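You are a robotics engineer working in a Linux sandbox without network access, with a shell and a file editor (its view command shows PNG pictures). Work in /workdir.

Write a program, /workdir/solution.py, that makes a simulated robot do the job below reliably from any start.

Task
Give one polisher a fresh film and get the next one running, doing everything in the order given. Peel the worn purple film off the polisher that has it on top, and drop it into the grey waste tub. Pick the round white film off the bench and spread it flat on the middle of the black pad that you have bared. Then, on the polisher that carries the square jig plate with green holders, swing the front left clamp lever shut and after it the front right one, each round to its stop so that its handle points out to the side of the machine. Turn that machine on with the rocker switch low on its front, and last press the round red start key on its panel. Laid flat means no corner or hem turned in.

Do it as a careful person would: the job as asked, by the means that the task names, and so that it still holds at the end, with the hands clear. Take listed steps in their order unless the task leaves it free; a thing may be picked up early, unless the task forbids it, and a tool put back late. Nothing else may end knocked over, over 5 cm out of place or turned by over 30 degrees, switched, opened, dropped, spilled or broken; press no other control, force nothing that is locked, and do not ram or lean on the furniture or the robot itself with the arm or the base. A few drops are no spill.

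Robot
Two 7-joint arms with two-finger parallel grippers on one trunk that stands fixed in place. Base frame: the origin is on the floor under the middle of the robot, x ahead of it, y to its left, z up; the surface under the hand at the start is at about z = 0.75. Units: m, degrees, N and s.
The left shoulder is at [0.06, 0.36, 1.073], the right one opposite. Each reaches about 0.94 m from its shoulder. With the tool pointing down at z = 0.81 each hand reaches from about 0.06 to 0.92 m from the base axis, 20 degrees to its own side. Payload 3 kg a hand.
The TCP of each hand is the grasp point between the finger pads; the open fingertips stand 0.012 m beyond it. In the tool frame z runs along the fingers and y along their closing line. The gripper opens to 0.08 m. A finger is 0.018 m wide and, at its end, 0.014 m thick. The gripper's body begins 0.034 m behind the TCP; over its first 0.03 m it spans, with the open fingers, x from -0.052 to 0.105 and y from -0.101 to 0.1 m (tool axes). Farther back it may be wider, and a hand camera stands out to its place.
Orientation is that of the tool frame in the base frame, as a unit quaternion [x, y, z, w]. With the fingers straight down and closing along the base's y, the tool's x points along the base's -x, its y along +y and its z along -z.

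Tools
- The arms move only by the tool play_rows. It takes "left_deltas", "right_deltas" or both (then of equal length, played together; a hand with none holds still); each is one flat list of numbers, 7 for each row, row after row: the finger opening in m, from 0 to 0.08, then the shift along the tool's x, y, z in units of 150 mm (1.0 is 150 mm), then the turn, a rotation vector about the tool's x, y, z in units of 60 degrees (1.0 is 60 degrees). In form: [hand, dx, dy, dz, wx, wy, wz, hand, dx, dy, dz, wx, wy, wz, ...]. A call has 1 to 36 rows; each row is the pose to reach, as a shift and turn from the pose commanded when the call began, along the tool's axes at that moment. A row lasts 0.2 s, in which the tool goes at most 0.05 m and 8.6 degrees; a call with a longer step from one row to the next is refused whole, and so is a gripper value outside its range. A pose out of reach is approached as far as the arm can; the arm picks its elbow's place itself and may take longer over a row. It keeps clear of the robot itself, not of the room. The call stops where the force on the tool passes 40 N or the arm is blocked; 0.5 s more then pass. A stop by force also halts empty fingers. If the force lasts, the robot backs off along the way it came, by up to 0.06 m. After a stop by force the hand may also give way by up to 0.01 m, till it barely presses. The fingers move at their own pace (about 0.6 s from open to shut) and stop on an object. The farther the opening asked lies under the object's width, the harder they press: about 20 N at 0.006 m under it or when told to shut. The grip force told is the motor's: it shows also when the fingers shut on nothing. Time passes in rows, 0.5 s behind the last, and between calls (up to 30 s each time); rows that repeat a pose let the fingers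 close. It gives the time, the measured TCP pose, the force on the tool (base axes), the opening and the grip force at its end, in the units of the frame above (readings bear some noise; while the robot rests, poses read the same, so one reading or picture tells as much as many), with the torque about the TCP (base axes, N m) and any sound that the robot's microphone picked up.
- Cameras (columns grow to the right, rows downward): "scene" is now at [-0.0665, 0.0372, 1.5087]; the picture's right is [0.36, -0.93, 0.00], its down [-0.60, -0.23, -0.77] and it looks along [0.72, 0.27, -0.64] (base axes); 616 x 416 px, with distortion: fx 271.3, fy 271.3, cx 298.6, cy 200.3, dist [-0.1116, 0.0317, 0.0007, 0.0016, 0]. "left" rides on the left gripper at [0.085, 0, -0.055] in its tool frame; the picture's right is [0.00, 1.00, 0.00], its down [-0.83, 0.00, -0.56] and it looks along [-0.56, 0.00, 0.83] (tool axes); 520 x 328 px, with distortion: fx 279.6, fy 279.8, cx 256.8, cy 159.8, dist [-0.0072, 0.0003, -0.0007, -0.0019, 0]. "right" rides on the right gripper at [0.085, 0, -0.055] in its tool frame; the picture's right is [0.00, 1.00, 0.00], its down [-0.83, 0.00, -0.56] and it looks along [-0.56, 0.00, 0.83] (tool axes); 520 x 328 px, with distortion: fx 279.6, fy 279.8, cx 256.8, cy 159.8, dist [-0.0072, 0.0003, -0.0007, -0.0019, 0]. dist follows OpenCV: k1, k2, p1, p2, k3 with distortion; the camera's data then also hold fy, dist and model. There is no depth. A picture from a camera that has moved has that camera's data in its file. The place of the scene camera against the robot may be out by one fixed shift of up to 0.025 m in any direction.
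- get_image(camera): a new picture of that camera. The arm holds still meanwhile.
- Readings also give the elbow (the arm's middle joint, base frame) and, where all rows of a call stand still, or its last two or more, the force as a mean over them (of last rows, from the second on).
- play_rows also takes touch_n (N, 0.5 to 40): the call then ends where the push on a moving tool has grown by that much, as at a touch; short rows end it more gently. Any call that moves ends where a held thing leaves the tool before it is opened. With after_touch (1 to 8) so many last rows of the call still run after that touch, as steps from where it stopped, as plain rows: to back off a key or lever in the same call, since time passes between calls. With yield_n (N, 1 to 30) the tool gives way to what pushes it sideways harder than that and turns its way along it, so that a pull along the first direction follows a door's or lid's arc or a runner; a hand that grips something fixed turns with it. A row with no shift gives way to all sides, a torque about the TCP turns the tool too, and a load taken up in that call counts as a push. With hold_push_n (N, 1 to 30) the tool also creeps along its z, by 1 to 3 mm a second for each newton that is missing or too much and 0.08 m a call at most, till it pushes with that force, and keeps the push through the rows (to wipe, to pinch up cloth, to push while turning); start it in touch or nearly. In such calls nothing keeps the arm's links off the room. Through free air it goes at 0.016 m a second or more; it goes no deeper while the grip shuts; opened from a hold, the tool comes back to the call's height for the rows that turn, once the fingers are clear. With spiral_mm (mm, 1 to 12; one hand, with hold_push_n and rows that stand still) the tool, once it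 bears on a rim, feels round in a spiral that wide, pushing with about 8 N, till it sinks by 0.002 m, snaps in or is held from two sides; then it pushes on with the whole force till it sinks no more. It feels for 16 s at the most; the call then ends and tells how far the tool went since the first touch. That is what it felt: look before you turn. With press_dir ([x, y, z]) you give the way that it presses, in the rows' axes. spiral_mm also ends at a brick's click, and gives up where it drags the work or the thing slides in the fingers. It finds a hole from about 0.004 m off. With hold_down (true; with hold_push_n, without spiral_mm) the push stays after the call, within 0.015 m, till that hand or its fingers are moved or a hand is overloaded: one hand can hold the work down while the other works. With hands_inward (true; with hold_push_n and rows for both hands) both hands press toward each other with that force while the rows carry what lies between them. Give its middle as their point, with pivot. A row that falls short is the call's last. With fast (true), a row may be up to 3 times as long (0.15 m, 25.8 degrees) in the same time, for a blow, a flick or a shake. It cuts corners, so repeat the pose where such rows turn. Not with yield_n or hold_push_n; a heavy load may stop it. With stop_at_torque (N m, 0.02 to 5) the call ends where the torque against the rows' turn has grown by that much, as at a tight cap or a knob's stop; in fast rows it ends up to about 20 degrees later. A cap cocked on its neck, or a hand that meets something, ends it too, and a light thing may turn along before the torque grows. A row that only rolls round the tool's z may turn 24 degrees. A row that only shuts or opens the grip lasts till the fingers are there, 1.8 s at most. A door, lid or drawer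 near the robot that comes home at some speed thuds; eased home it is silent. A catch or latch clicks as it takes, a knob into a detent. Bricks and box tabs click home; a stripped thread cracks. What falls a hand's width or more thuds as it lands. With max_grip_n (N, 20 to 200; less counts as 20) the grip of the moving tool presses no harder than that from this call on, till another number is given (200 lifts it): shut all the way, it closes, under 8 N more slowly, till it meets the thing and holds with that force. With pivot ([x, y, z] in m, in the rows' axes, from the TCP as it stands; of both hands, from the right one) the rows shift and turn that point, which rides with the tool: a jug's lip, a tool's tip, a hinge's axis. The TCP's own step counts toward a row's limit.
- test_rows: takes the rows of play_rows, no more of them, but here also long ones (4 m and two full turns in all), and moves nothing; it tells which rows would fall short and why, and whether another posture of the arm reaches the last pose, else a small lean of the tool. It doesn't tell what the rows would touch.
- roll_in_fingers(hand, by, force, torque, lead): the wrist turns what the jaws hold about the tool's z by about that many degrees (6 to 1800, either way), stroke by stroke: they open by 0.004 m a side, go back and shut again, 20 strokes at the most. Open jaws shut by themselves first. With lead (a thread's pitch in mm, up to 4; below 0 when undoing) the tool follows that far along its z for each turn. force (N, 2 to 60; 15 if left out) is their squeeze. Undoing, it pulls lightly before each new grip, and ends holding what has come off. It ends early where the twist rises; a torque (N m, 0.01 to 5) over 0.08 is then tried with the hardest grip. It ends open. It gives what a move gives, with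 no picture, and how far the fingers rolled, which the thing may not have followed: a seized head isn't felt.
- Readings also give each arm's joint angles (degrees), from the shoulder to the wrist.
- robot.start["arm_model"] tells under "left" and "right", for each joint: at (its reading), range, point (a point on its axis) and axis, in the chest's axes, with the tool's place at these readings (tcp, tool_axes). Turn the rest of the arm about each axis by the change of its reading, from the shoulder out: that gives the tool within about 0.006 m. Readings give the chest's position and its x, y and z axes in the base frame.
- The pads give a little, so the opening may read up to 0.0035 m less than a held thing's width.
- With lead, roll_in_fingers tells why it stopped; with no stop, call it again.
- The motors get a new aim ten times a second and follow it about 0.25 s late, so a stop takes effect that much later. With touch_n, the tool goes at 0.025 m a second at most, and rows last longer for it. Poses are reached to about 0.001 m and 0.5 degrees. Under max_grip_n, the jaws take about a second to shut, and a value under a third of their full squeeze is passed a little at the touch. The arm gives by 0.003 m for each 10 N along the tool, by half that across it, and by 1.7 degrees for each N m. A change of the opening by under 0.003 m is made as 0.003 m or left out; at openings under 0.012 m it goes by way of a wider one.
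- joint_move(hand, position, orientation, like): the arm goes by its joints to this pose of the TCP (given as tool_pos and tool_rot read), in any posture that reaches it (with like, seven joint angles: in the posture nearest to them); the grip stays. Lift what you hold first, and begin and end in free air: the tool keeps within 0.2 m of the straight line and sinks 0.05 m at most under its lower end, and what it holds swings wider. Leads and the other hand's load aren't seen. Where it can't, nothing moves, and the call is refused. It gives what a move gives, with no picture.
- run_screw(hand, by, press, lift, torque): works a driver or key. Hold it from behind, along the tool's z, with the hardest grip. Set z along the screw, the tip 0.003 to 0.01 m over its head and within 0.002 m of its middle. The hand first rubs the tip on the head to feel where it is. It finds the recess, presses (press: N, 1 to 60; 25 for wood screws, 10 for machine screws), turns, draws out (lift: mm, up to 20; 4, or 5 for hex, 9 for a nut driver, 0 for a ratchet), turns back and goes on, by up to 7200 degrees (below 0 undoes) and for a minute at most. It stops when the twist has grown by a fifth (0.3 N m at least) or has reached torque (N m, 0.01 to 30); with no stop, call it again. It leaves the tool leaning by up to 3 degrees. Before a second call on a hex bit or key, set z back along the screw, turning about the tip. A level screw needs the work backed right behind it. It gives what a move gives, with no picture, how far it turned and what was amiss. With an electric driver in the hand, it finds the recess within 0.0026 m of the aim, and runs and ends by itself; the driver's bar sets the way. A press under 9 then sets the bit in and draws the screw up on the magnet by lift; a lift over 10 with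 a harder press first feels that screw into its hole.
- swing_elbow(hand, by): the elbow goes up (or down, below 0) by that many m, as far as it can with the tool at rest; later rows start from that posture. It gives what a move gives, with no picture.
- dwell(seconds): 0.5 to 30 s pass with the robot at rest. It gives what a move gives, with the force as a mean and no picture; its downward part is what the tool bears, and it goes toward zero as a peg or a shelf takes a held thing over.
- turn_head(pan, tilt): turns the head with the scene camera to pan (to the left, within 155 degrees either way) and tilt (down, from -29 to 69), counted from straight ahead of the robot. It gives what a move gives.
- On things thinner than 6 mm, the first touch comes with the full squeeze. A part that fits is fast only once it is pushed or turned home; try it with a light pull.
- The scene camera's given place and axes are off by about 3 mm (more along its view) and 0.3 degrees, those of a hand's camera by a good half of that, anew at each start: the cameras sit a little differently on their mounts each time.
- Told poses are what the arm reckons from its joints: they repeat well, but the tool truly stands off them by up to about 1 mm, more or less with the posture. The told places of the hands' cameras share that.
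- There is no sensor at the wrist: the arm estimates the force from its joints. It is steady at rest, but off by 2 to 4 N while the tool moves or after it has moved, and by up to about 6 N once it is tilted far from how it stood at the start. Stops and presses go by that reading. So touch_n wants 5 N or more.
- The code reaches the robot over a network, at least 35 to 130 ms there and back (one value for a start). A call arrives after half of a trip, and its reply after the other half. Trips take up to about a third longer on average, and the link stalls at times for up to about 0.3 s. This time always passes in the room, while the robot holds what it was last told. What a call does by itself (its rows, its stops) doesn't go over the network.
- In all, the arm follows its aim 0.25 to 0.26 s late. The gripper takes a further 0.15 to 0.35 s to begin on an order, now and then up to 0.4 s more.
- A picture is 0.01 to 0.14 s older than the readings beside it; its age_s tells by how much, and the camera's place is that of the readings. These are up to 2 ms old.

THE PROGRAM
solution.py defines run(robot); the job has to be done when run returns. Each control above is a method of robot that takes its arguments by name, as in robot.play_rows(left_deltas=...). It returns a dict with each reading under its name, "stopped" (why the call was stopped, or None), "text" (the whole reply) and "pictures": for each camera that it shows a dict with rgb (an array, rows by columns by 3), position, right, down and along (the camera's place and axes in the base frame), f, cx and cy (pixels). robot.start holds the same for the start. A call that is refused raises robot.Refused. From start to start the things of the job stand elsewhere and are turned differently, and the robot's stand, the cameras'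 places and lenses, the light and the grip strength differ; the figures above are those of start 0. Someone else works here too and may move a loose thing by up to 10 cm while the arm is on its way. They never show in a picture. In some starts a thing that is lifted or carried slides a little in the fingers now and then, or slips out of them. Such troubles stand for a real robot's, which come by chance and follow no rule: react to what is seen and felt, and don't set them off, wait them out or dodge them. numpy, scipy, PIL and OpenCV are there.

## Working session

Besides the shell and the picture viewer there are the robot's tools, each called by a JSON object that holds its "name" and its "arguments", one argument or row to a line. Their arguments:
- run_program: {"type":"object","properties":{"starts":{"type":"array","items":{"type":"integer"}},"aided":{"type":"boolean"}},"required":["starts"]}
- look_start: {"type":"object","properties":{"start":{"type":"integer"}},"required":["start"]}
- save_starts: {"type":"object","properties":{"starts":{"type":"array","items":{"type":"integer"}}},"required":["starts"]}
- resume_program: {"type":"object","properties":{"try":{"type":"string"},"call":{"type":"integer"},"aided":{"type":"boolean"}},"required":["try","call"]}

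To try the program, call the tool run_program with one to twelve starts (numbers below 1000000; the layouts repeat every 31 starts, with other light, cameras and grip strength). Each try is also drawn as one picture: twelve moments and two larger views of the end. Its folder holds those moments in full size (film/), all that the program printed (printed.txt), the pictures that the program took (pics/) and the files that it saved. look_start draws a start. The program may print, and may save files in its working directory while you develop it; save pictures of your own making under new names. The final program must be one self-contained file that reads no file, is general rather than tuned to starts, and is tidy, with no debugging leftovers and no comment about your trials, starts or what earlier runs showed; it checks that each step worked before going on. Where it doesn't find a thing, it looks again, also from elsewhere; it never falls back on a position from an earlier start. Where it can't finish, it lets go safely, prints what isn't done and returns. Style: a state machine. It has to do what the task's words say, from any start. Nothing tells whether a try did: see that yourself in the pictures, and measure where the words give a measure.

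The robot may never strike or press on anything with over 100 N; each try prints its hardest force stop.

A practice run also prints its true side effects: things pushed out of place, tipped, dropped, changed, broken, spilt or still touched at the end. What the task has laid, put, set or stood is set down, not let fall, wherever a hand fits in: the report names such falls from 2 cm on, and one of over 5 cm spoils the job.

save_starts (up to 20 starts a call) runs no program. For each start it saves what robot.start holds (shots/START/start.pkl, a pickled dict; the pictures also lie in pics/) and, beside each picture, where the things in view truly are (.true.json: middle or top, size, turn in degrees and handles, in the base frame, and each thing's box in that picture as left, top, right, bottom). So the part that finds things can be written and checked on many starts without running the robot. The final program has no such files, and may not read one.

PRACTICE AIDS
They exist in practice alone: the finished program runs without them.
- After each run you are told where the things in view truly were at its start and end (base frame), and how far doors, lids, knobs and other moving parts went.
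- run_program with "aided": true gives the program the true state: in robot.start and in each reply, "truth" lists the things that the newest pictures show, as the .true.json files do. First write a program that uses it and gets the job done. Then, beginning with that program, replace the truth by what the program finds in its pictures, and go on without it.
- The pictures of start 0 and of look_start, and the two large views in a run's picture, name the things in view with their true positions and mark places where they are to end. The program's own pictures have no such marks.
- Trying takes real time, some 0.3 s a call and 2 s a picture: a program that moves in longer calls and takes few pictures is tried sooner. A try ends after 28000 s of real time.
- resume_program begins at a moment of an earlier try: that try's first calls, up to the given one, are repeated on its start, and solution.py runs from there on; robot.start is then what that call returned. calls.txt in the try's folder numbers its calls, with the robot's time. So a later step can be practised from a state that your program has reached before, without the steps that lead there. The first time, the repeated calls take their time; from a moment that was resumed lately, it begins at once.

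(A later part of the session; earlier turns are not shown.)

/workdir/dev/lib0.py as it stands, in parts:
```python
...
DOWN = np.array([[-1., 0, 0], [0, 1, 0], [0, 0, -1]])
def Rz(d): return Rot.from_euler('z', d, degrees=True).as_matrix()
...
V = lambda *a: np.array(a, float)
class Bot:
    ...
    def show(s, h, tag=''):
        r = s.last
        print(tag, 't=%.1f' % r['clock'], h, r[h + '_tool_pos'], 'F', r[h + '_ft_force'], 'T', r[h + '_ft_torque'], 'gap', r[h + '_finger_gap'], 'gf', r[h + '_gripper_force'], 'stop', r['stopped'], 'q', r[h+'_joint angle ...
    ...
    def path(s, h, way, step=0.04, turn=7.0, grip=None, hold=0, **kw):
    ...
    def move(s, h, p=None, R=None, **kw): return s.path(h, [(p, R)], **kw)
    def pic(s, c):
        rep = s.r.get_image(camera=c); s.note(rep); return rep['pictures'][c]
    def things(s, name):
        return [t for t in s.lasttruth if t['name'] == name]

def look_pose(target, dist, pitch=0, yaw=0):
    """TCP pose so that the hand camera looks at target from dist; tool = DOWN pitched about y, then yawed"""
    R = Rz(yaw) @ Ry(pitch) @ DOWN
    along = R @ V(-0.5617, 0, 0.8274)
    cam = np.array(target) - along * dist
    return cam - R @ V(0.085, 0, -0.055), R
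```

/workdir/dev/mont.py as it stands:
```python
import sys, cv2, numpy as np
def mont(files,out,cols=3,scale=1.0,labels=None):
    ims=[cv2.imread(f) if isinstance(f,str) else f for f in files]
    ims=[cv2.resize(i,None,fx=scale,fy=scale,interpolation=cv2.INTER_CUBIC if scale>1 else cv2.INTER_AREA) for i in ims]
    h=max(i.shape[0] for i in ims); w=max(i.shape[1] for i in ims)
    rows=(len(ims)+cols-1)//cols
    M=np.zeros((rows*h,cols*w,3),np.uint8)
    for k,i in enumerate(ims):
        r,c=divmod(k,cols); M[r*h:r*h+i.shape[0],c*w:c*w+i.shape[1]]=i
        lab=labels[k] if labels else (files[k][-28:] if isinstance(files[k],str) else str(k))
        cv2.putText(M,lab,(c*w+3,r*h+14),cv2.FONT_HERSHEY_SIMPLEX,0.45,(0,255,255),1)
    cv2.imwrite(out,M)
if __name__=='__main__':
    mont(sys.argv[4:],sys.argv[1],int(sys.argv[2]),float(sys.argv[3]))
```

```bash
cd /workdir; ls -R runs/003_start0 | head -60; cat runs/003_start0/calls.txt | cut -c1-200; head -c 1200 runs/003_start0/printed.txt
```

```text
runs/003_start0:
calls.txt
film
film.png
pics
printed.txt
solution.py

runs/003_start0/film:
00_0s.png
01_0s.png
02_6s.png
03_6s.png
04_12s.png
05_12s.png
06_19s.png
07_19s.png
08_19s.png
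09_19s.png
10_19s.png
11_19s.png

runs/003_start0/pics:
000_left.json
000_left.png
000_right.json
000_right.png
000_scene.json
000_scene.png
002_left.json
002_left.png
004_left.json
004_left.png
007_left.json
007_left.png
009_right.json
009_right.png
011_right.json
011_right.png
014_right.json
014_right.png
016_right.json
016_right.png
019_left.json
019_left.png
020_scene.json
020_scene.png
1 1.8 s play_rows
2 2.0 s get_image
3 4.2 s play_rows
4 4.3 s get_image
5 6.2 s play_rows
6 6.3 s get_image
7 8.0 s play_rows
8 8.2 s get_image
9 9.9 s play_rows
10 10.1 s get_image
11 11.9 s play_rows
12 12.0 s get_image
13 14.8 s play_rows
14 14.9 s get_image
15 18.7 s play_rows
16 18.8 s get_image
17 19.0 s get_image
<class 'list'> [{'name': 'polishing film', 'centre': [0.762, 0.419, 1.019], 'corners': [[0.823, 0.435, 1.019], [0.746, 0.48, 1.019], [0.701, 0.402, 1.019], [0.778, 0.358, 1.019]], 'top_z': 1.019, 'own_corners': [[0.717, 0.464, 1.019], [0.717, 0.374, 1.019], [0.807, 0.374, 1.019], [0.807, 0.464, 1.019]], 'lies_open': 1.0}, {'name': 'waste water tub', 'centre': [0.478, 0.047, 0.8], 'size': [0.16, 0.13, 0.1], 'yaw': 105.0, 'tilt': 0, 'foot_top_z': [0.75, 0.85]}, {'name': 'polishing film', 'centre': [0.49, 0.4, 0.75], 'corners': [[0.551, 0.383, 0.75], [0.507, 0.461, 0.75], [0.429, 0.416, 0.75], [0.474, 0.339, 0.
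dict_keys(['stopped', 'text', 'clock', 'left_tool_pos', 'left_tool_rot', 'left_ft_force', 'left_ft_torque', 'left_finger_gap', 'left_gripper_force', 'left_joint angles', 'left_elbow', 'left hand out of reach, approached as far as the arm can', 'right_tool_pos', 'right_tool_rot', 'right_ft_force', 'right_ft_torque', 'right_finger_gap', 'right_gripper_force', 'right_joint angles', 'right_elbow', "left joints allow a turn about the tool's z of", 'chest position', 'chest axes', 'head pan, tilt', 'truth', 'pictures'])
clock: 1.8
left_tool_pos: [0.6956, 0.3871, 1.2245]
left_tool_rot:
```

View /workdir/runs/003_start0/film.png

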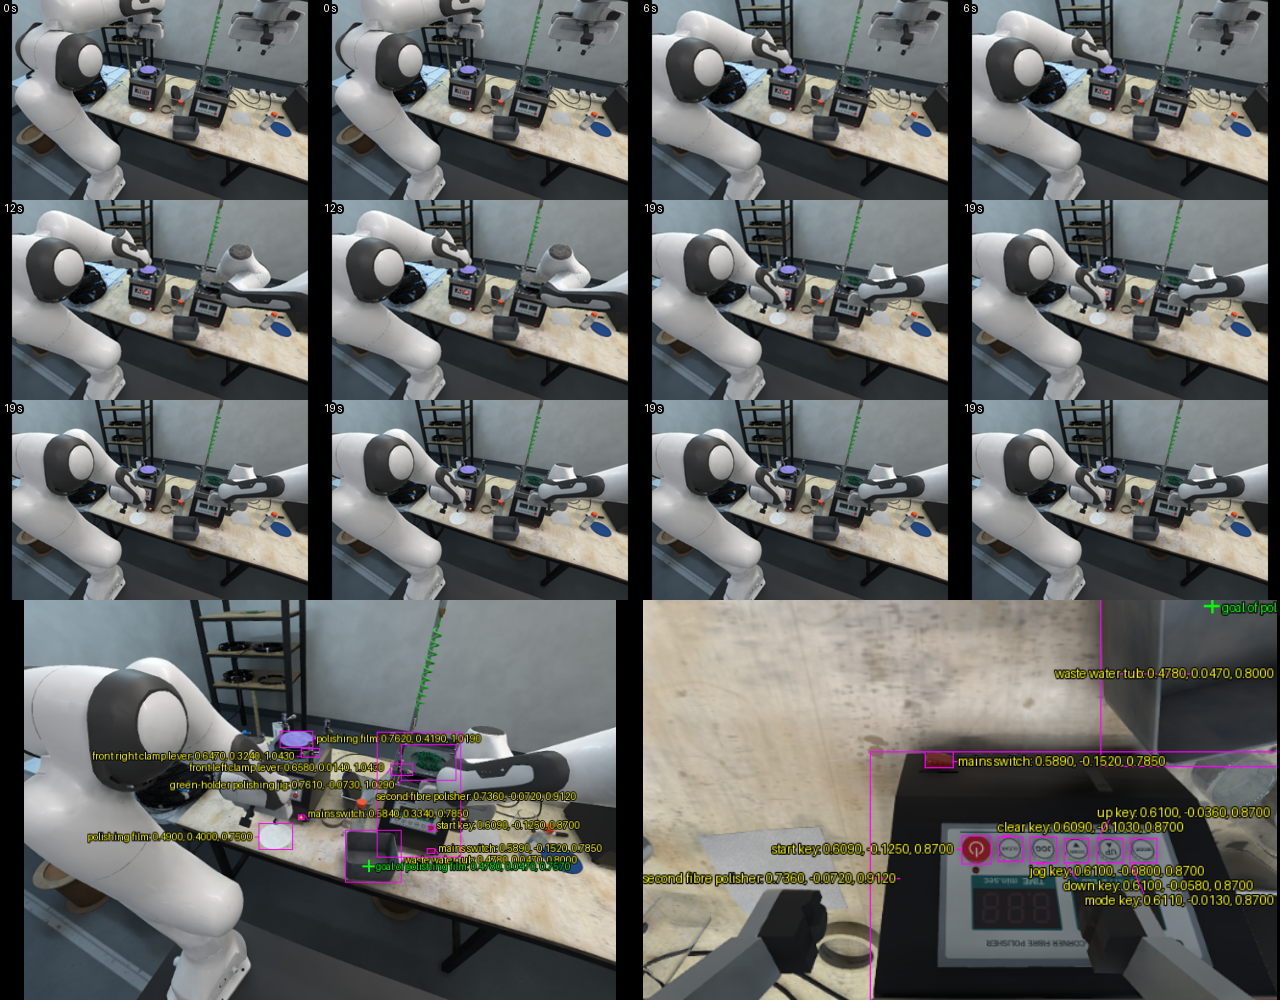

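```bash
cd /workdir; python3 dev/mont.py dev/m1.png 2 1.7 runs/003_start0/pics/{004_left,007_left,011_right,014_right,016_right,019_left}.png
```

```text
(no output)
```

View /workdir/dev/m1.png

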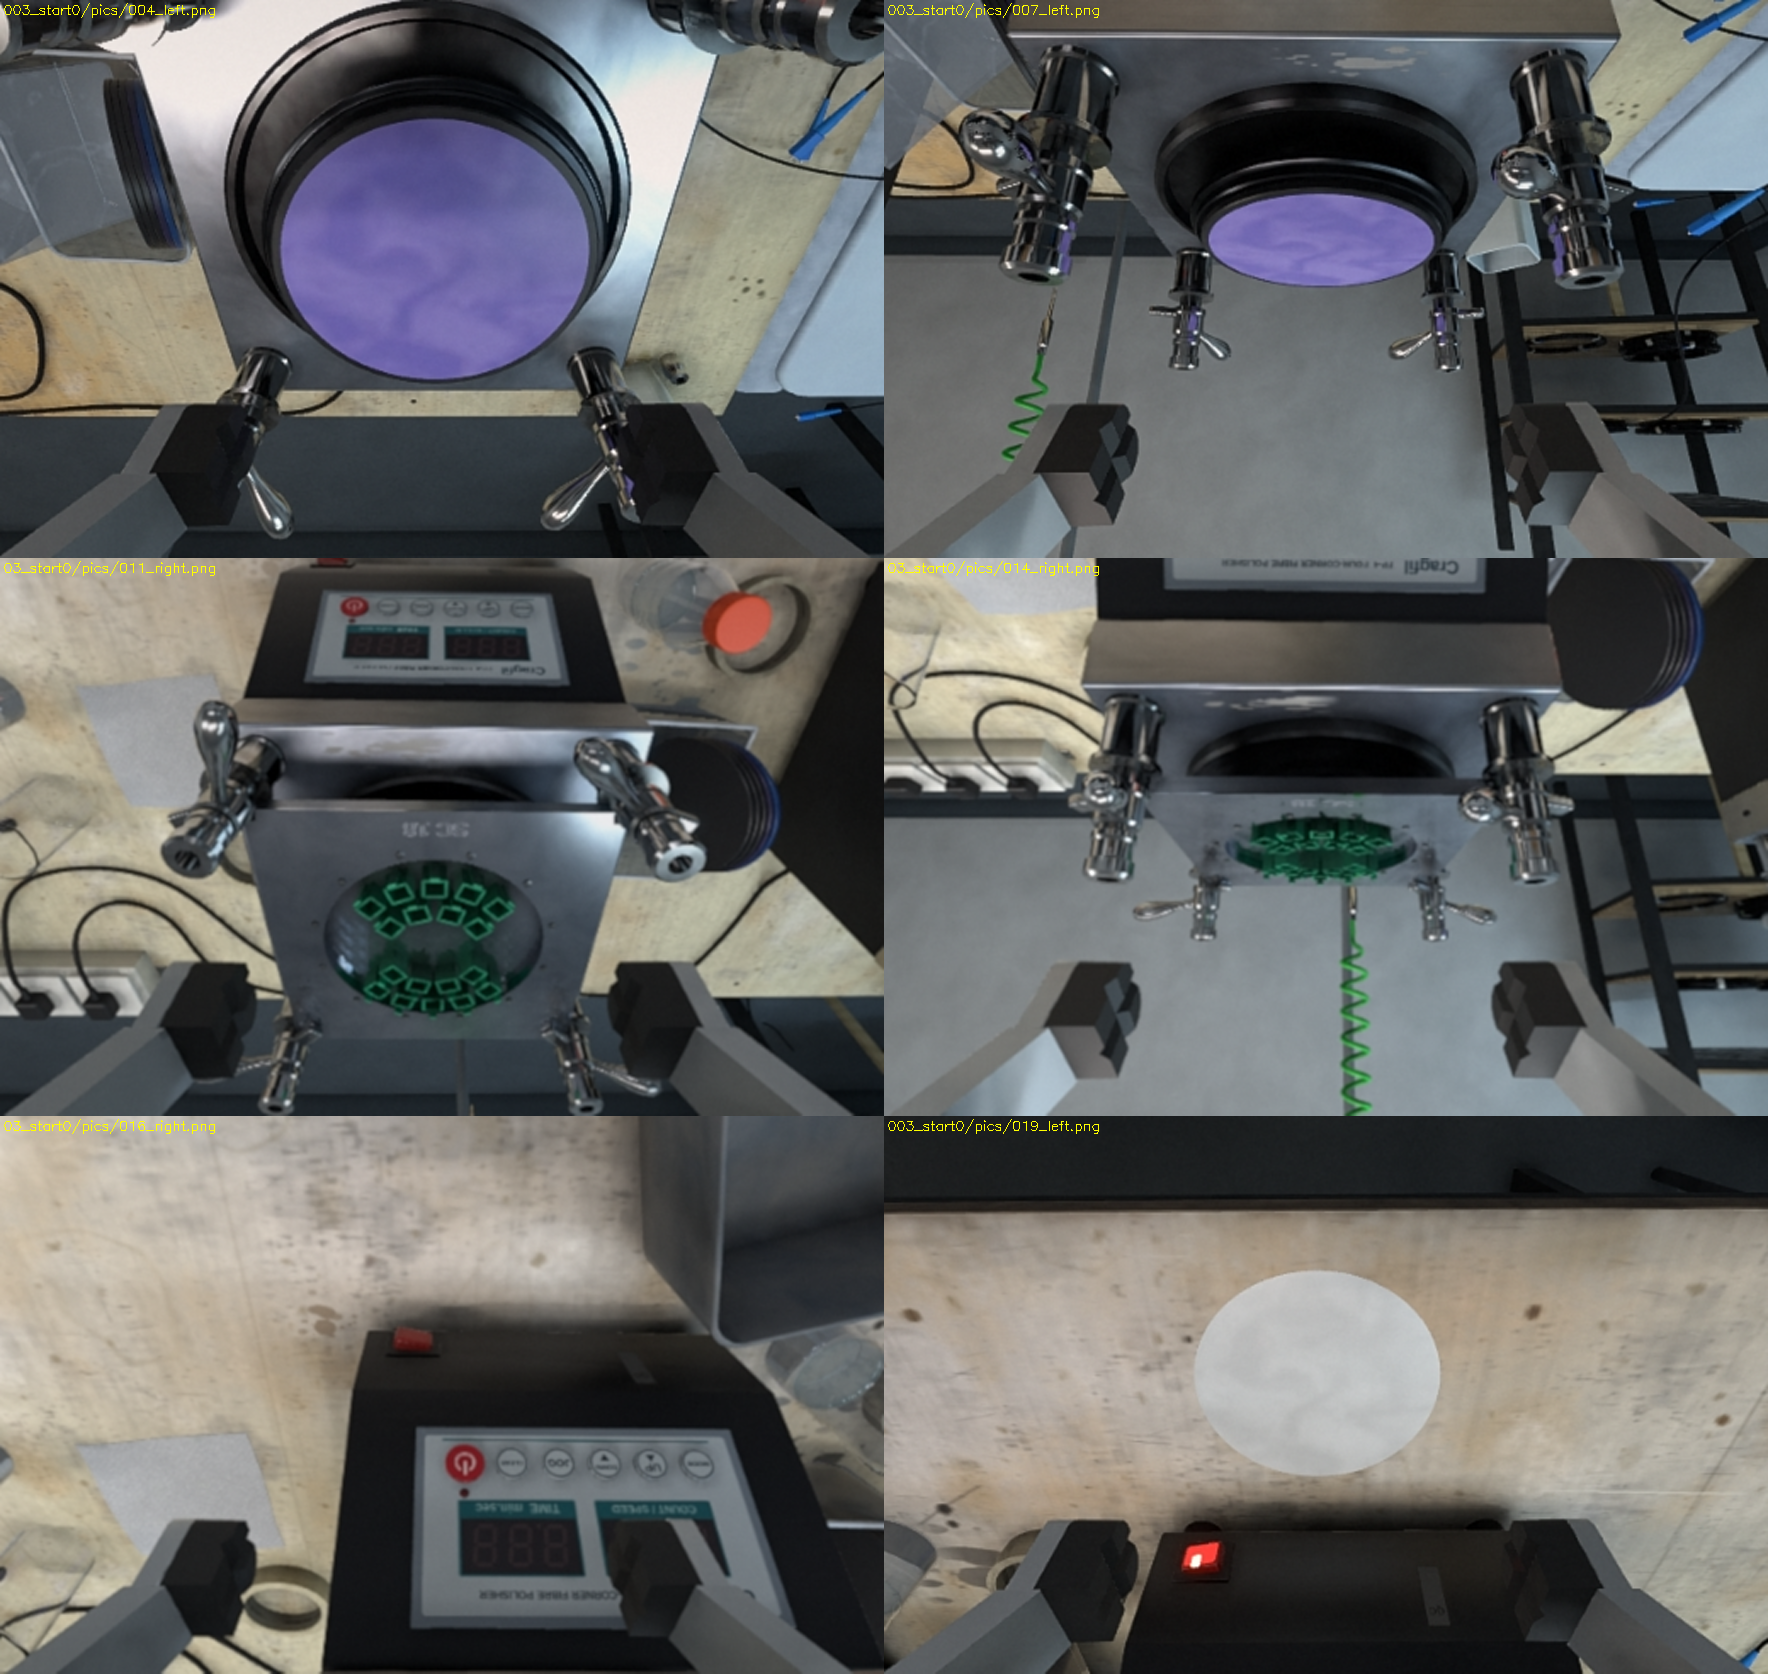

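```bash
cd /workdir; cat > dev/e2.py <<'E'
def films(b, tag):
    for t in b.things('polishing film'):
        print('   ', tag, {k: t[k] for k in t if k not in ('name','box','corners')})
def run(robot):
    b = Bot(robot)
    seat = V(0.762, 0.419, 1.019)
    # right hand as side camera
    p, R = look_pose(seat+V(0,0,0.03), 0.30, pitch=-38, yaw=75); b.path('right', [(V(0.6,0.05,1.25),R),(p, R)]); b.show('right')
    b.move('left', seat+V(0,0,0.06), DOWN, grip=0.04); b.show('left')
    b.move('left', seat+V(0,0,0.02), DOWN, step=0.02); b.show('left')
    rep=b.move('left', seat+V(0,0,0.0), DOWN, step=0.004, touch_n=6); b.show('left'); print(rep['text'])
    b.pic('left'); b.pic('right')
    rep=b.move('left', None, None, grip=0.04, hold=3, hold_push_n=8); b.show('left')
    rep=b.move('left', None, None, grip=0.0, hold=6, hold_push_n=8); b.show('left'); print(rep['text'])
    b.pic('left'); b.pic('right'); films(b,'pinched')
    b.move('left', seat+V(0,0,0.04), DOWN, step=0.006); b.show('left')
    b.pic('left'); b.pic('right'); films(b,'up')
    b.move('left', seat+V(0,0,0.12), DOWN, step=0.012); b.show('left')
    b.pic('left'); b.pic('right'); films(b,'up2')
    b.move('left', seat+V(0,0,0.016), DOWN, step=0.012); b.show('left')
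    b.pic('left'); b.pic('right'); films(b,'down')
    b.move('left', None, None, grip=0.04, hold=4); b.show('left')
    b.pic('left'); b.pic('right'); films(b,'open')
    b.move('left', seat+V(-0.03,0,0.11), DOWN, step=0.02); b.show('left')
    b.pic('left'); b.pic('right'); films(b,'end')
E
cat dev/lib0.py dev/e2.py > solution.py
```

```text
(no output)
```

{"name": "run_program", "arguments": {
  "starts": [0],
  "aided": true
}}

```text
start 0: the program ran to its end; ended at 25 s after 25 calls; force stops 0; side effects: none; picture: runs/004_start0/film.png
truly, at the start (base frame, m): polishing film middle [0.762, 0.419, 1.019], its own corners [[0.717, 0.464, 1.019], [0.717, 0.374, 1.019], [0.807, 0.374, 1.019], [0.807, 0.464, 1.019]], 100% lying open; waste water tub middle [0.478, 0.047, 0.8], turned 105.0 degrees; polishing film middle [0.49, 0.4, 0.75], its own corners [[0.445, 0.445, 0.75], [0.445, 0.355, 0.75], [0.535, 0.355, 0.75], [0.535, 0.445, 0.75]], 100% lying open; first polisher pad seat top [0.762, 0.419, 1.019], turned -90.0 degrees; front left clamp lever middle [0.658, 0.014, 1.043], turned to 115.0 degrees (shut 0.0, open 115.0); front right clamp lever middle [0.652, -0.162, 1.043], turned to 115.0 degrees (shut 0.0, open 115.0); mains switch middle [0.589, -0.152, 0.785], turned to -12.0 degrees (shut -12.0, open 12.0); start key middle [0.609, -0.125, 0.87], slid to -0.0 (shut 0.0, open 0.001); front right clamp lever middle [0.647, 0.324, 1.043], turned to 112.0 degrees (shut 0.0, open 115.0); front left clamp lever middle [0.651, 0.501, 1.043], turned to 115.0 degrees (shut 0.0, open 115.0); rubber polishing pad middle [0.762, 0.419, 1.016], turned -90.0 degrees; platen middle [0.762, 0.419, 1.008], turned to -0.0 degrees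 (shut 0.0, open 360.0); back right clamp lever middle [0.863, 0.325, 1.043], turned to 115.0 degrees (shut 0.0, open 115.0); back left clamp lever middle [0.861, 0.502, 1.043], turned to 115.0 degrees (shut 0.0, open 115.0); green-holder polishing jig middle [0.761, -0.073, 1.029], turned -91.0 degrees; start key middle [0.604, 0.361, 0.87], slid to -0.0 (shut 0.0, open 0.001)
truly, at the end (base frame, m): polishing film middle [0.762, 0.419, 1.019], its own corners [[0.717, 0.464, 1.019], [0.717, 0.374, 1.019], [0.807, 0.374, 1.019], [0.807, 0.464, 1.019]], 100% lying open; waste water tub middle [0.478, 0.047, 0.8], turned 105.0 degrees; polishing film middle [0.49, 0.4, 0.75], its own corners [[0.445, 0.445, 0.75], [0.445, 0.355, 0.75], [0.535, 0.355, 0.75], [0.535, 0.445, 0.75]], 100% lying open; first polisher pad seat top [0.762, 0.419, 1.019], turned -90.0 degrees; front left clamp lever middle [0.658, 0.014, 1.043], turned to 115.0 degrees (shut 0.0, open 115.0); mains switch middle [0.589, -0.152, 0.785], turned to -12.0 degrees (shut -12.0, open 12.0); start key middle [0.609, -0.125, 0.87], slid to -0.0 (shut 0.0, open 0.001); rubber polishing pad middle [0.762, 0.419, 1.016], turned -90.0 degrees; platen middle [0.762, 0.419, 1.008], turned to -0.0 degrees (shut 0.0, open 360.0); front left clamp lever middle [0.651, 0.501, 1.043], turned to 115.0 degrees (shut 0.0, open 115.0); front right clamp lever middle [0.647, 0.324, 1.043], turned to 112.0 degrees (shut 0.0, open 115.0); back left clamp lever middle [0.861, 0.502, 1.043], turned to 115.0 degrees (shut 0.0, open 115.0); back right clamp lever middle [0.863, 0.325, 1.043], turned to 115.0 degrees (shut 0.0, open 115.0); first fibre polisher middle [0.73, 0.416, 0.912], turned -90.0 degrees; back left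 clamp lever middle [0.858, 0.034, 1.043], turned to 0.0 degrees (shut 0.0, open 115.0); down key middle [0.604, 0.429, 0.87], slid to -0.0 (shut 0.0, open 0.001)
truly, parts that move: front left clamp lever turns from 0 (shut) to 115 (open) degrees: 115 at the start, 115 to 115 on the way, 115 at the end; front right clamp lever turns from 0 (shut) to 115 (open) degrees: 115 at the start, 115 to 115 on the way, 115 at the end; mains switch turns from -12 (shut) to 12 (open) degrees: -12 at the start, -12 to -12 on the way, -12 at the end; start key slides from 0 (shut) to 1 (open) mm: -0 at the start, -0 to -0 on the way, -0 at the end; front right clamp lever turns from 0 (shut) to 115 (open) degrees: 112 at the start, 112 to 112 on the way, 112 at the end; front left clamp lever turns from 0 (shut) to 115 (open) degrees: 115 at the start, 115 to 115 on the way, 115 at the end; platen turns from 0 (shut) to 360 (open) degrees: -0 at the start, -0 to -0 on the way, -0 at the end; back right clamp lever turns from 0 (shut) to 115 (open) degrees: 115 at the start, 115 to 115 on the way, 115 at the end
0.7] T [-0.1, -0.07, -0.04] gap 0.0 gf 15.8 stop None q [-2.6, 29.6, -2.9, 79.0, 1.7, 71.7, -5.7]
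    up {'centre': [0.762, 0.419, 1.019], 'top_z': 1.019, 'own_corners': [[0.717, 0.464, 1.019], [0.717, 0.374, 1.019], [0.807, 0.374, 1.019], [0.807, 0.464, 1.019]], 'lies_open': 1.0}
    up {'centre': [0.49, 0.4, 0.75], 'top_z': 0.75, 'own_corners': [[0.445, 0.445, 0.75], [0.445, 0.355, 0.75], [0.535, 0.355, 0.75], [0.535, 0.445, 0.75]], 'lies_open': 1.0}
 t=17.9 left [0.7618, 0.4188, 1.1381] F [0.3, 0.0, 0.7] T [-0.14, -0.05, 0.18] gap 0.0 gf 16.2 stop None q [-2.7, 28.7, -3.0, 68.4, 1.5, 82.7, -5.5]
    up2 {'centre': [0.762, 0.419, 1.019], 'top_z': 1.019, 'own_corners': [[0.717, 0.464, 1.019], [0.717, 0.374, 1.019], [0.807, 0.374, 1.019], [0.807, 0.464, 1.019]], 'lies_open': 1.0}
    up2 {'centre': [0.49, 0.4, 0.75], 'top_z': 0.75, 'own_corners': [[0.445, 0.445, 0.75], [0.445, 0.355, 0.75], [0.535, 0.355, 0.75], [0.535, 0.445, 0.75]], 'lies_open': 1.0}
 t=20.6 left [0.7619, 0.4195, 1.0364] F [0.5, 0.4, 1.1] T [-0.15, -0.1, 0.17] gap 0.0 gf 15.7 stop None q [-2.5, 29.9, -2.9, 81.5, 1.3, 68.7, -5.5]
    down {'centre': [0.762, 0.419, 1.019], 'top_z': 1.019, 'own_corners': [[0.717, 0.464, 1.019], [0.717, 0.374, 1.019], [0.807, 0.374, 1.019], [0.807, 0.464, 1.019]], 'lies_open': 1.0}
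    down {'centre': [0.49, 0.4, 0.75], 'top_z': 0.75, 'own_corners': [[0.445, 0.445, 0.75], [0.445, 0.355, 0.75], [0.535, 0.355, 0.75], [0.535, 0.445, 0.75]], 'lies_open': 1.0}
 t=23.1 left [0.7619, 0.4193, 1.036] F [0.3, 0.5, 1.1] T [-0.17, -0.11, 0.17] gap 0.04 gf 0.1 stop None q [-2.5, 29.9, -2.9, 81.5, 1.3, 68.6, -5.5]
    open {'centre': [0.762, 0.419, 1.019], 'top_z': 1.019, 'own_corners': [[0.717, 0.464, 1.019], [0.717, 0.374, 1.019], [0.807, 0.374, 1.019], [0.807, 0.464, 1.019]], 'lies_open': 1.0}
    open {'centre': [0.49, 0.4, 0.75], 'top_z': 0.75, 'own_corners': [[0.445, 0.445, 0.75], [0.445, 0.355, 0.75], [0.535, 0.355, 0.75], [0.535, 0.445, 0.75]], 'lies_open': 1.0}
 t=24.9 left [0.7317, 0.4187, 1.1287] F [0.4, 1.2, -1.8] T [-0.15, -0.05, 0.14] gap 0.04 gf 0.0 stop None q [-2.4, 21.7, -3.1, 80.5, 0.9, 77.8, -5.5]
    end {'centre': [0.762, 0.419, 1.019], 'top_z': 1.019, 'own_corners': [[0.717, 0.464, 1.019], [0.717, 0.374, 1.019], [0.807, 0.374, 1.019], [0.807, 0.464, 1.019]], 'lies_open': 1.0}
    end {'centre': [0.49, 0.4, 0.75], 'top_z': 0.75, 'own_corners': [[0.445, 0.445, 0.75], [0.445, 0.355, 0.75], [0.535, 0.355, 0.75], [0.535, 0.445, 0.75]], 'lies_open': 1.0}
```

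```bash
cd /workdir; grep -v "0.49, 0.4" runs/004_start0/printed.txt | head -60 | cut -c1-220 | grep -v -E "^(right_|chest|head)"; ls runs/004_start0/pics/*.png | tr '\n' ' '; python3 dev/mont.py dev/m1.png 2 1.5 $(ls runs/004_start0/pics/*.png | sed -n 4,9p)
```

```text
 t=4.7 right [0.7047, 0.2236, 1.1573] F [1.0, -1.4, 0.5] T [0.06, 0.1, 0.21] gap 0.08 gf 0.0 stop None q [36.2, 60.3, 7.3, 24.1, 16.9, 65.3, -40.0]
 t=7.0 left [0.7614, 0.4188, 1.0779] F [0.5, -0.3, -0.3] T [-0.03, 0.02, -0.11] gap 0.04 gf 0.1 stop None q [-2.5, 28.7, -3.1, 77.1, 1.5, 74.3, -5.6]
 t=8.0 left [0.762, 0.4194, 1.0397] F [0.1, 1.2, 0.7] T [-0.12, -0.04, 0.01] gap 0.04 gf 0.0 stop None q [-2.5, 29.9, -3.0, 81.0, 1.6, 69.2, -5.7]
 t=9.5 left [0.7634, 0.4186, 1.0322] F [0.1, 0.3, 1.4] T [-0.12, 0.0, 0.07] gap 0.04 gf 0.1 stop stopped in row 5 (left hand): the force on the tool changed by as much as was asked; the commanded pose now lies on the row
clock: 9.5
left_tool_pos: [0.7634, 0.4186, 1.0322]
left_tool_rot: [0.0, 1.0, 0.0, 0.0]
left_ft_force: [0.1, 0.3, 1.4]
left_ft_torque: [-0.12, 0.0, 0.07]
left_finger_gap: 0.04
left_gripper_force: 0.1
left_joint angles: [-2.5, 30.2, -3.0, 81.5, 1.6, 68.3, -5.7]
left_elbow: [0.2901, 0.3739, 1.3039]
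left joints allow a turn about the tool's z of: [220.0, -130.0]
stopped in row 5 (left hand): the force on the tool changed by as much as was asked; the commanded pose now lies on the row's line, as far along as the tool got
 t=11.2 left [0.7631, 0.4185, 1.0321] F [0.0, 0.3, 8.3] T [-0.09, 0.05, 0.07] gap 0.04 gf 0.0 stop None q [-2.5, 30.1, -3.0, 81.7, 1.6, 68.0, -5.7]
 t=13.6 left [0.7624, 0.4184, 1.0323] F [0.1, 0.3, 7.3] T [-0.08, 0.05, 0.08] gap 0.0 gf 15.8 stop None q [-2.5, 29.9, -3.0, 82.1, 1.6, 67.7, -5.6]
clock: 13.6
left_tool_pos: [0.7624, 0.4184, 1.0323]
left_tool_rot: [0.0, 1.0, 0.0, 0.003]
left_ft_force: [0.1, 0.3, 7.3]
left_mean force: [0.2, 0.0, 7.9]
left_ft_torque: [-0.08, 0.05, 0.08]
left_finger_gap: 0.0
left_gripper_force: 15.8
left_joint angles: [-2.5, 29.9, -3.0, 82.1, 1.6, 67.7, -5.6]
left_elbow: [0.2888, 0.3738, 1.306]
left joints allow a turn about the tool's z of: [220.0, -130.0]
    pinched {'centre': [0.762, 0.419, 1.019], 'top_z': 1.019, 'own_corners': [[0.717, 0.464, 1.019], [0.717, 0.374, 1.019], [0.807, 0.374, 1.019], [0.807, 0.464, 1.019]], 'lies_open': 1.0}
 t=15.5 left [0.7624, 0.4196, 1.0547] F [0.4, 0.2, -0.7] T [-0.1, -0.07, -0.04] gap 0.0 gf 15.8 stop None q [-2.6, 29.6, -2.9, 79.0, 1.7, 71.7, -5.7]
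    up {'centre': [0.762, 0.419, 1.019], 'top_z': 1.019, 'own_corners': [[0.717, 0.464, 1.019], [0.717, 0.374, 1.019], [0.807, 0.374, 1.019], [0.807, 0.464, 1.019]], 'lies_open': 1.0}
 t=17.9 left [0.7618, 0.4188, 1.1381] F [0.3, 0.0, 0.7] T [-0.14, -0.05, 0.18] gap 0.0 gf 16.2 stop None q [-2.7, 28.7, -3.0, 68.4, 1.5, 82.7, -5.5]
    up2 {'centre': [0.762, 0.419, 1.019], 'top_z': 1.019, 'own_corners': [[0.717, 0.464, 1.019], [0.717, 0.374, 1.019], [0.807, 0.374, 1.019], [0.807, 0.464, 1.019]], 'lies_open': 1.0}
 t=20.6 left [0.7619, 0.4195, 1.0364] F [0.5, 0.4, 1.1] T [-0.15, -0.1, 0.17] gap 0.0 gf 15.7 stop None q [-2.5, 29.9, -2.9, 81.5, 1.3, 68.7, -5.5]
    down {'centre': [0.762, 0.419, 1.019], 'top_z': 1.019, 'own_corners': [[0.717, 0.464, 1.019], [0.717, 0.374, 1.019], [0.807, 0.374, 1.019], [0.807, 0.464, 1.019]], 'lies_open': 1.0}
 t=23.1 left [0.7619, 0.4193, 1.036] F [0.3, 0.5, 1.1] T [-0.17, -0.11, 0.17] gap 0.04 gf 0.1 stop None q [-2.5, 29.9, -2.9, 81.5, 1.3, 68.6, -5.5]
    open {'centre': [0.762, 0.419, 1.019], 'top_z': 1.019, 'own_corners': [[0.717, 0.464, 1.019], [0.717, 0.374, 1.019], [0.807, 0.374, 1.019], [0.807, 0.464, 1.019]], 'lies_open': 1.0}
runs/004_start0/pics/000_left.png runs/004_start0/pics/000_right.png runs/004_start0/pics/000_scene.png runs/004_start0/pics/006_left.png runs/004_start0/pics/007_right.png runs/004_start0/pics/011_left.png runs/004_start0/pics/012_right.png runs/004_start0/pics/014_left.png runs/004_start0/pics/015_right.png runs/004_start0/pics/017_left.png runs/004_start0/pics/018_right.png runs/004_start0/pics/021_left.png runs/004_start0/pics/022_right.png runs/004_start0/pics/024_left.png runs/004_start0/pics/025_right.png runs/004_start0/pics/027_left.png runs/004_start0/pics/028_right.png 
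```

View /workdir/dev/m1.png

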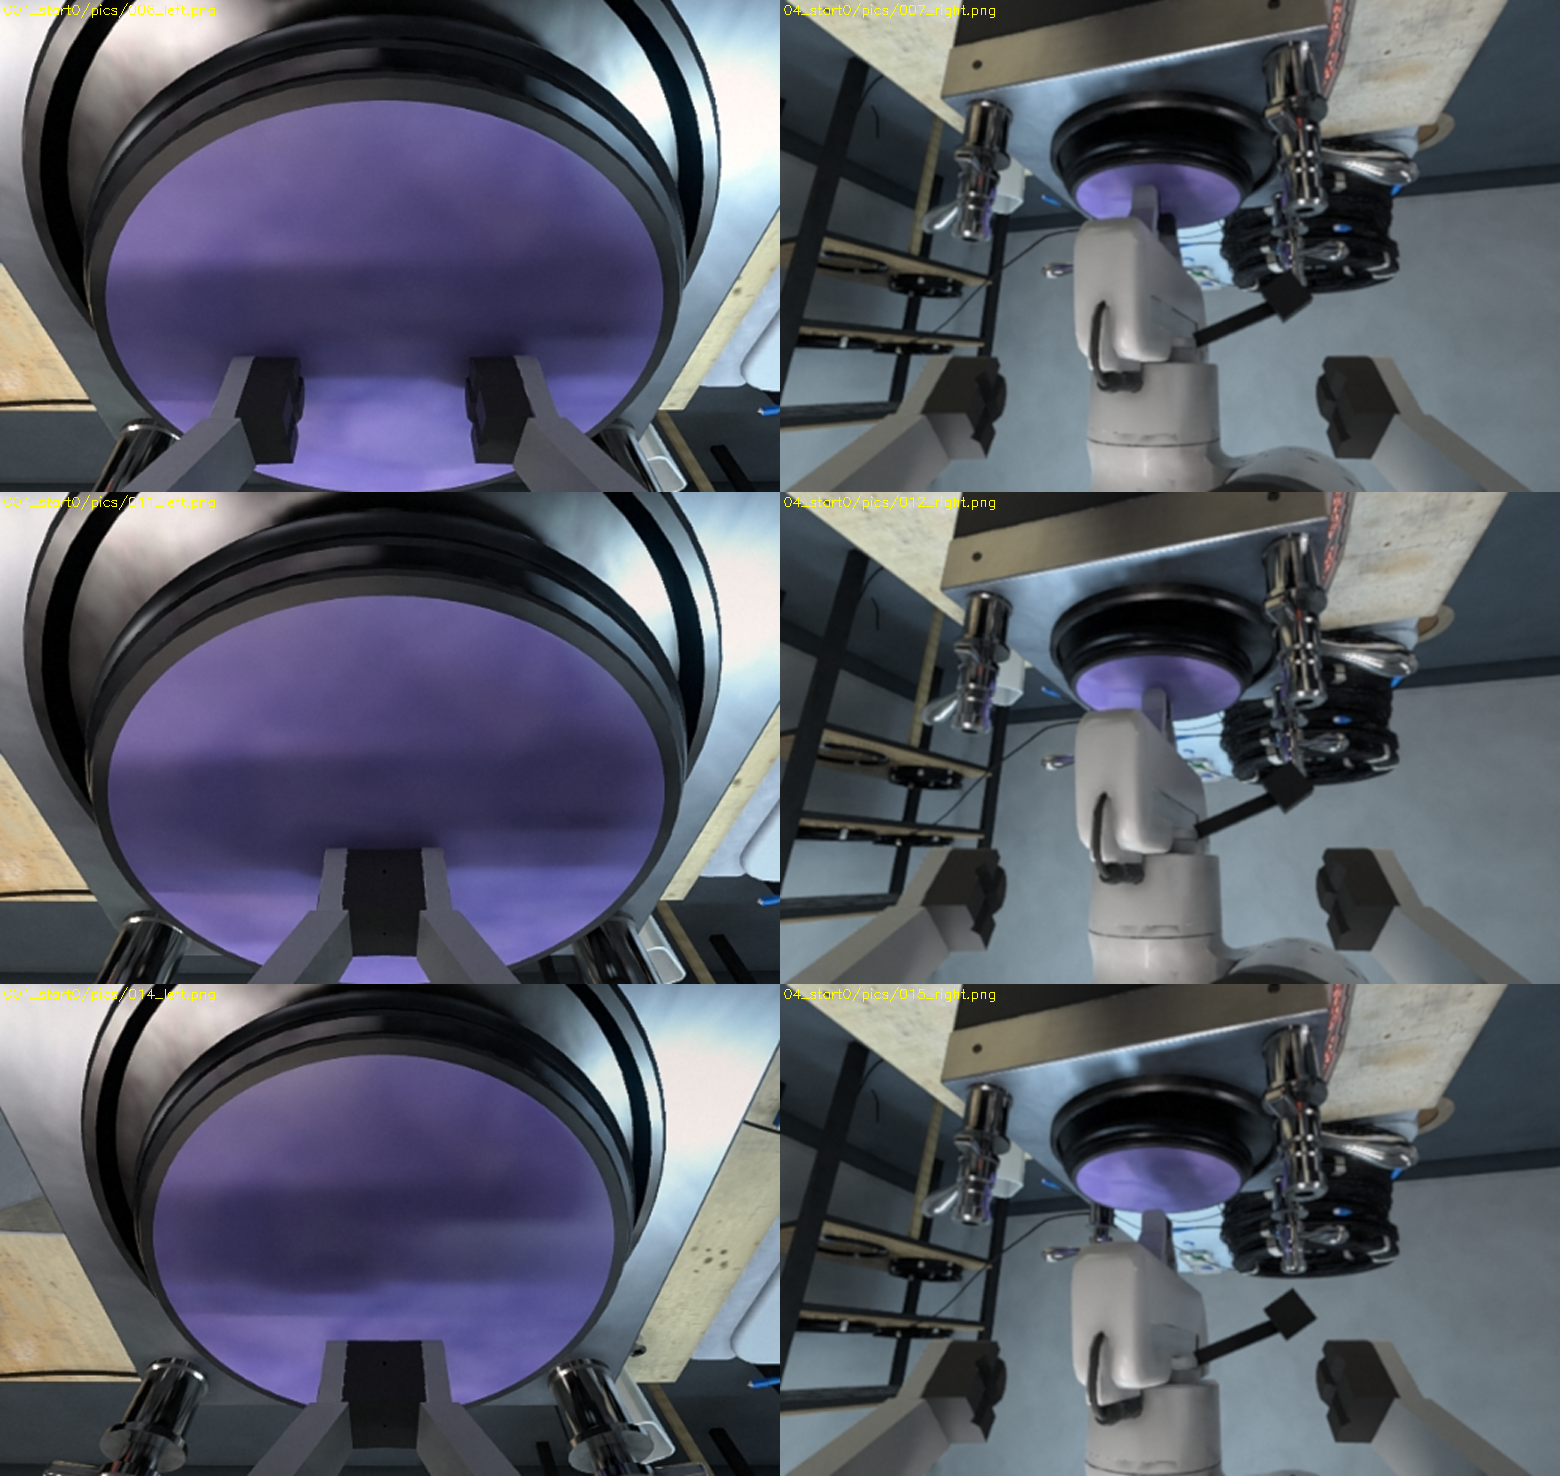

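```bash
cd /workdir; cat > dev/e3.py <<'E'
def films(b, tag, near):
    for t in b.things('polishing film'):
        if np.linalg.norm(V(*t['centre'])[:2]-near[:2])<0.15:
            print('   ', tag, t['centre'], 'top', t['top_z'], t['own_corners'], t['lies_open'])
def pinch(b, c, off, gap, F, yaw=0, tag=''):
    R = Rz(yaw) @ DOWN
    p = c + V(off[0], off[1], 0)
    b.move('left', p+V(0,0,0.04), R, grip=gap, hold=2)
    b.move('left', p+V(0,0,0.016), R, step=0.012)
    b.move('left', None, None, hold=6, hold_push_n=F)
    b.show('left', tag+' pressed')
    b.move('left', None, None, grip=0.0, hold=6, hold_push_n=F); b.show('left', tag+' shut')
    films(b, tag, c)
    b.move('left', p+V(0,0,0.035), R, step=0.008)
    b.pic('left'); films(b, tag+' up', c)
    b.move('left', p+V(0,0,0.016), R, step=0.008)
    b.move('left', None, None, grip=gap, hold=3)
    b.move('left', p+V(0,0,0.04), R, step=0.012); films(b, tag+' after', c)
def run(robot):
    b = Bot(robot)
    seat = V(0.762, 0.419, 1.019); w = V(0.49,0.4,0.75)
    b.move('left', seat+V(0,0,0.08), DOWN)
    pinch(b, seat, (0,0), 0.08, 15, tag='P mid 80 15')
    pinch(b, seat, (-0.05,0), 0.05, 15, tag='P edge 50 15')
    pinch(b, seat, (0,0.04), 0.055, 8, tag='P straddle 55 8')
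    b.path('left', [(seat+V(0,0,0.1),DOWN),(V(0.47,0.4,1.12),DOWN),(w+V(0,0,0.06),DOWN)])
    pinch(b, w, (0,0), 0.04, 8, tag='W mid 40 8')
    pinch(b, w, (0,0), 0.08, 15, tag='W mid 80 15')
    pinch(b, w, (-0.05,0), 0.05, 15, tag='W edge 50 15')
    pinch(b, w, (0,0.045), 0.06, 8, tag='W straddle 60 8')
E
cat dev/lib0.py dev/e3.py > solution.py
```

```text
(no output)
```

{"name": "run_program", "arguments": {
  "starts": [0],
  "aided": true
}}

```text
start 0: the program ran to its end; ended at 123 s after 65 calls; force stops 0; side effects: none; picture: runs/005_start0/film.png
truly, at the start (base frame, m): polishing film middle [0.762, 0.419, 1.019], its own corners [[0.717, 0.464, 1.019], [0.717, 0.374, 1.019], [0.807, 0.374, 1.019], [0.807, 0.464, 1.019]], 100% lying open; waste water tub middle [0.478, 0.047, 0.8], turned 105.0 degrees; polishing film middle [0.49, 0.4, 0.75], its own corners [[0.445, 0.445, 0.75], [0.445, 0.355, 0.75], [0.535, 0.355, 0.75], [0.535, 0.445, 0.75]], 100% lying open; first polisher pad seat top [0.762, 0.419, 1.019], turned -90.0 degrees; front left clamp lever middle [0.658, 0.014, 1.043], turned to 115.0 degrees (shut 0.0, open 115.0); front right clamp lever middle [0.652, -0.162, 1.043], turned to 115.0 degrees (shut 0.0, open 115.0); mains switch middle [0.589, -0.152, 0.785], turned to -12.0 degrees (shut -12.0, open 12.0); start key middle [0.609, -0.125, 0.87], slid to -0.0 (shut 0.0, open 0.001); front right clamp lever middle [0.647, 0.324, 1.043], turned to 112.0 degrees (shut 0.0, open 115.0); front left clamp lever middle [0.651, 0.501, 1.043], turned to 115.0 degrees (shut 0.0, open 115.0); rubber polishing pad middle [0.762, 0.419, 1.016], turned -90.0 degrees; platen middle [0.762, 0.419, 1.008], turned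 to -0.0 degrees (shut 0.0, open 360.0); back right clamp lever middle [0.863, 0.325, 1.043], turned to 115.0 degrees (shut 0.0, open 115.0); back left clamp lever middle [0.861, 0.502, 1.043], turned to 115.0 degrees (shut 0.0, open 115.0); green-holder polishing jig middle [0.761, -0.073, 1.029], turned -91.0 degrees; start key middle [0.604, 0.361, 0.87], slid to -0.0 (shut 0.0, open 0.001)
truly, at the end (base frame, m): polishing film middle [0.761, 0.406, 1.026], its own corners [[0.716, 0.447, 1.03], [0.719, 0.362, 1.029], [0.807, 0.365, 1.026], [0.799, 0.451, 1.027]], 94% lying open; waste water tub middle [0.478, 0.047, 0.8], turned 105.0 degrees; polishing film middle [0.499, 0.428, 0.764], its own corners [[0.466, 0.455, 0.792], [0.466, 0.392, 0.771], [0.542, 0.392, 0.76], [0.528, 0.47, 0.753]], 67% lying open; first polisher pad seat top [0.762, 0.419, 1.019], turned -90.0 degrees; front left clamp lever middle [0.658, 0.014, 1.043], turned to 115.0 degrees (shut 0.0, open 115.0); front right clamp lever middle [0.652, -0.162, 1.043], turned to 115.0 degrees (shut 0.0, open 115.0); mains switch middle [0.589, -0.152, 0.785], turned to -12.0 degrees (shut -12.0, open 12.0); start key middle [0.609, -0.125, 0.87], slid to -0.0 (shut 0.0, open 0.001); mains switch middle [0.584, 0.334, 0.785], turned to 12.0 degrees (shut -12.0, open 12.0); clear key middle [0.604, 0.384, 0.87], slid to -0.0 (shut 0.0, open 0.001); start key middle [0.604, 0.361, 0.87], slid to -0.0 (shut 0.0, open 0.001); first fibre polisher middle [0.73, 0.416, 0.912], turned -90.0 degrees; masking tape roll middle [0.644, 0.223, 0.76], turned -60.0 degrees; front left clamp lever middle [0.651, 0.501, 1.043], turned to 115.0 degrees (shut 0.0, open 115.0); front right clamp lever middle [0.647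, 0.324, 1.043], turned to 112.0 degrees (shut 0.0, open 115.0); platen middle [0.762, 0.419, 1.008], turned to -0.0 degrees (shut 0.0, open 360.0)
truly, parts that move: front left clamp lever turns from 0 (shut) to 115 (open) degrees: 115 at the start, 115 to 115 on the way, 115 at the end; front right clamp lever turns from 0 (shut) to 115 (open) degrees: 115 at the start, 115 to 115 on the way, 115 at the end; mains switch turns from -12 (shut) to 12 (open) degrees: -12 at the start, -12 to -12 on the way, -12 at the end; start key slides from 0 (shut) to 1 (open) mm: -0 at the start, -0 to -0 on the way, -0 at the end; front right clamp lever turns from 0 (shut) to 115 (open) degrees: 112 at the start, 112 to 112 on the way, 112 at the end; front left clamp lever turns from 0 (shut) to 115 (open) degrees: 115 at the start, 115 to 115 on the way, 115 at the end; platen turns from 0 (shut) to 360 (open) degrees: -0 at the start, -0 to -0 on the way, -0 at the end; back right clamp lever turns from 0 (shut) to 115 (open) degrees: 115 at the start, 115 to 115 on the way, 115 at the end
d 40 8 after [0.488, 0.4, 0.758] top 0.78 [[0.445, 0.445, 0.753], [0.446, 0.357, 0.763], [0.532, 0.356, 0.763], [0.534, 0.442, 0.76]] 0.99
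W mid 80 15 pressed t=80.3 left [0.4906, 0.3999, 0.7633] F [0.4, 1.1, 9.3] T [0.0, -0.05, -0.08] gap 0.0794 gf 0.1 stop None q [-3.3, 22.4, -1.3, 147.7, 3.2, 9.7, -7.9]
W mid 80 15 shut t=87.1 left [0.4916, 0.4005, 0.7632] F [1.3, -1.0, 14.3] T [0.07, 0.02, 0.02] gap 0.0022 gf 5.1 stop None q [-3.7, 22.5, -1.1, 147.7, 3.2, 9.3, -8.2]
    W mid 80 15 [0.493, 0.398, 0.767] top 0.793 [[0.452, 0.41, 0.762], [0.476, 0.382, 0.751], [0.534, 0.392, 0.75], [0.534, 0.408, 0.75]] 0.35
    W mid 80 15 up [0.488, 0.398, 0.781] top 0.806 [[0.446, 0.409, 0.772], [0.455, 0.375, 0.769], [0.53, 0.392, 0.763], [0.527, 0.417, 0.766]] 0.34
    W mid 80 15 after [0.482, 0.41, 0.775] top 0.807 [[0.442, 0.436, 0.755], [0.453, 0.372, 0.768], [0.524, 0.38, 0.788], [0.526, 0.438, 0.764]] 0.63
W edge 50 15 pressed t=97.6 left [0.4401, 0.4001, 0.7632] F [-2.3, -1.3, 14.8] T [0.34, 0.17, 0.31] gap 0.0497 gf 0.3 stop None q [-3.0, 18.9, -2.0, 156.5, 3.6, 4.4, -8.1]
W edge 50 15 shut t=102.4 left [0.4409, 0.4002, 0.7632] F [-4.5, -0.3, 20.8] T [0.09, -0.06, 0.12] gap 0.0018 gf 20.6 stop None q [-3.9, 18.9, -1.2, 156.3, 3.8, 4.7, -8.6]
    W edge 50 15 [0.477, 0.401, 0.778] top 0.82 [[0.444, 0.413, 0.75], [0.446, 0.4, 0.753], [0.511, 0.37, 0.793], [0.525, 0.419, 0.774]] 0.33
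    W edge 50 15 up [0.475, 0.403, 0.794] top 0.834 [[0.443, 0.407, 0.756], [0.445, 0.4, 0.77], [0.511, 0.374, 0.81], [0.518, 0.432, 0.79]] 0.33
    W edge 50 15 after [0.49, 0.415, 0.764] top 0.782 [[0.439, 0.435, 0.76], [0.459, 0.371, 0.756], [0.542, 0.39, 0.761], [0.518, 0.465, 0.759]] 0.82
W straddle 60 8 pressed t=112.6 left [0.4901, 0.4451, 0.7636] F [-0.3, 0.7, 7.0] T [-0.16, 0.07, -0.11] gap 0.0601 gf 0.7 stop None q [-8.2, 22.8, -2.2, 146.5, 3.8, 10.7, -13.8]
W straddle 60 8 shut t=117.5 left [0.4907, 0.4448, 0.7635] F [-0.1, 1.7, 8.0] T [0.0, -0.14, 0.06] gap 0.002 gf 19.8 stop None q [-8.6, 22.8, -1.7, 146.5, 4.1, 10.6, -14.0]
    W straddle 60 8 [0.499, 0.441, 0.759] top 0.784 [[0.458, 0.459, 0.77], [0.467, 0.411, 0.763], [0.548, 0.42, 0.764], [0.525, 0.473, 0.75]] 0.53
    W straddle 60 8 up [0.497, 0.441, 0.774] top 0.8 [[0.456, 0.458, 0.788], [0.478, 0.411, 0.781], [0.538, 0.416, 0.784], [0.521, 0.475, 0.761]] 0.51
    W straddle 60 8 after [0.499, 0.428, 0.764] top 0.792 [[0.466, 0.456, 0.792], [0.466, 0.392, 0.771], [0.542, 0.392, 0.76], [0.528, 0.47, 0.753]] 0.67
```

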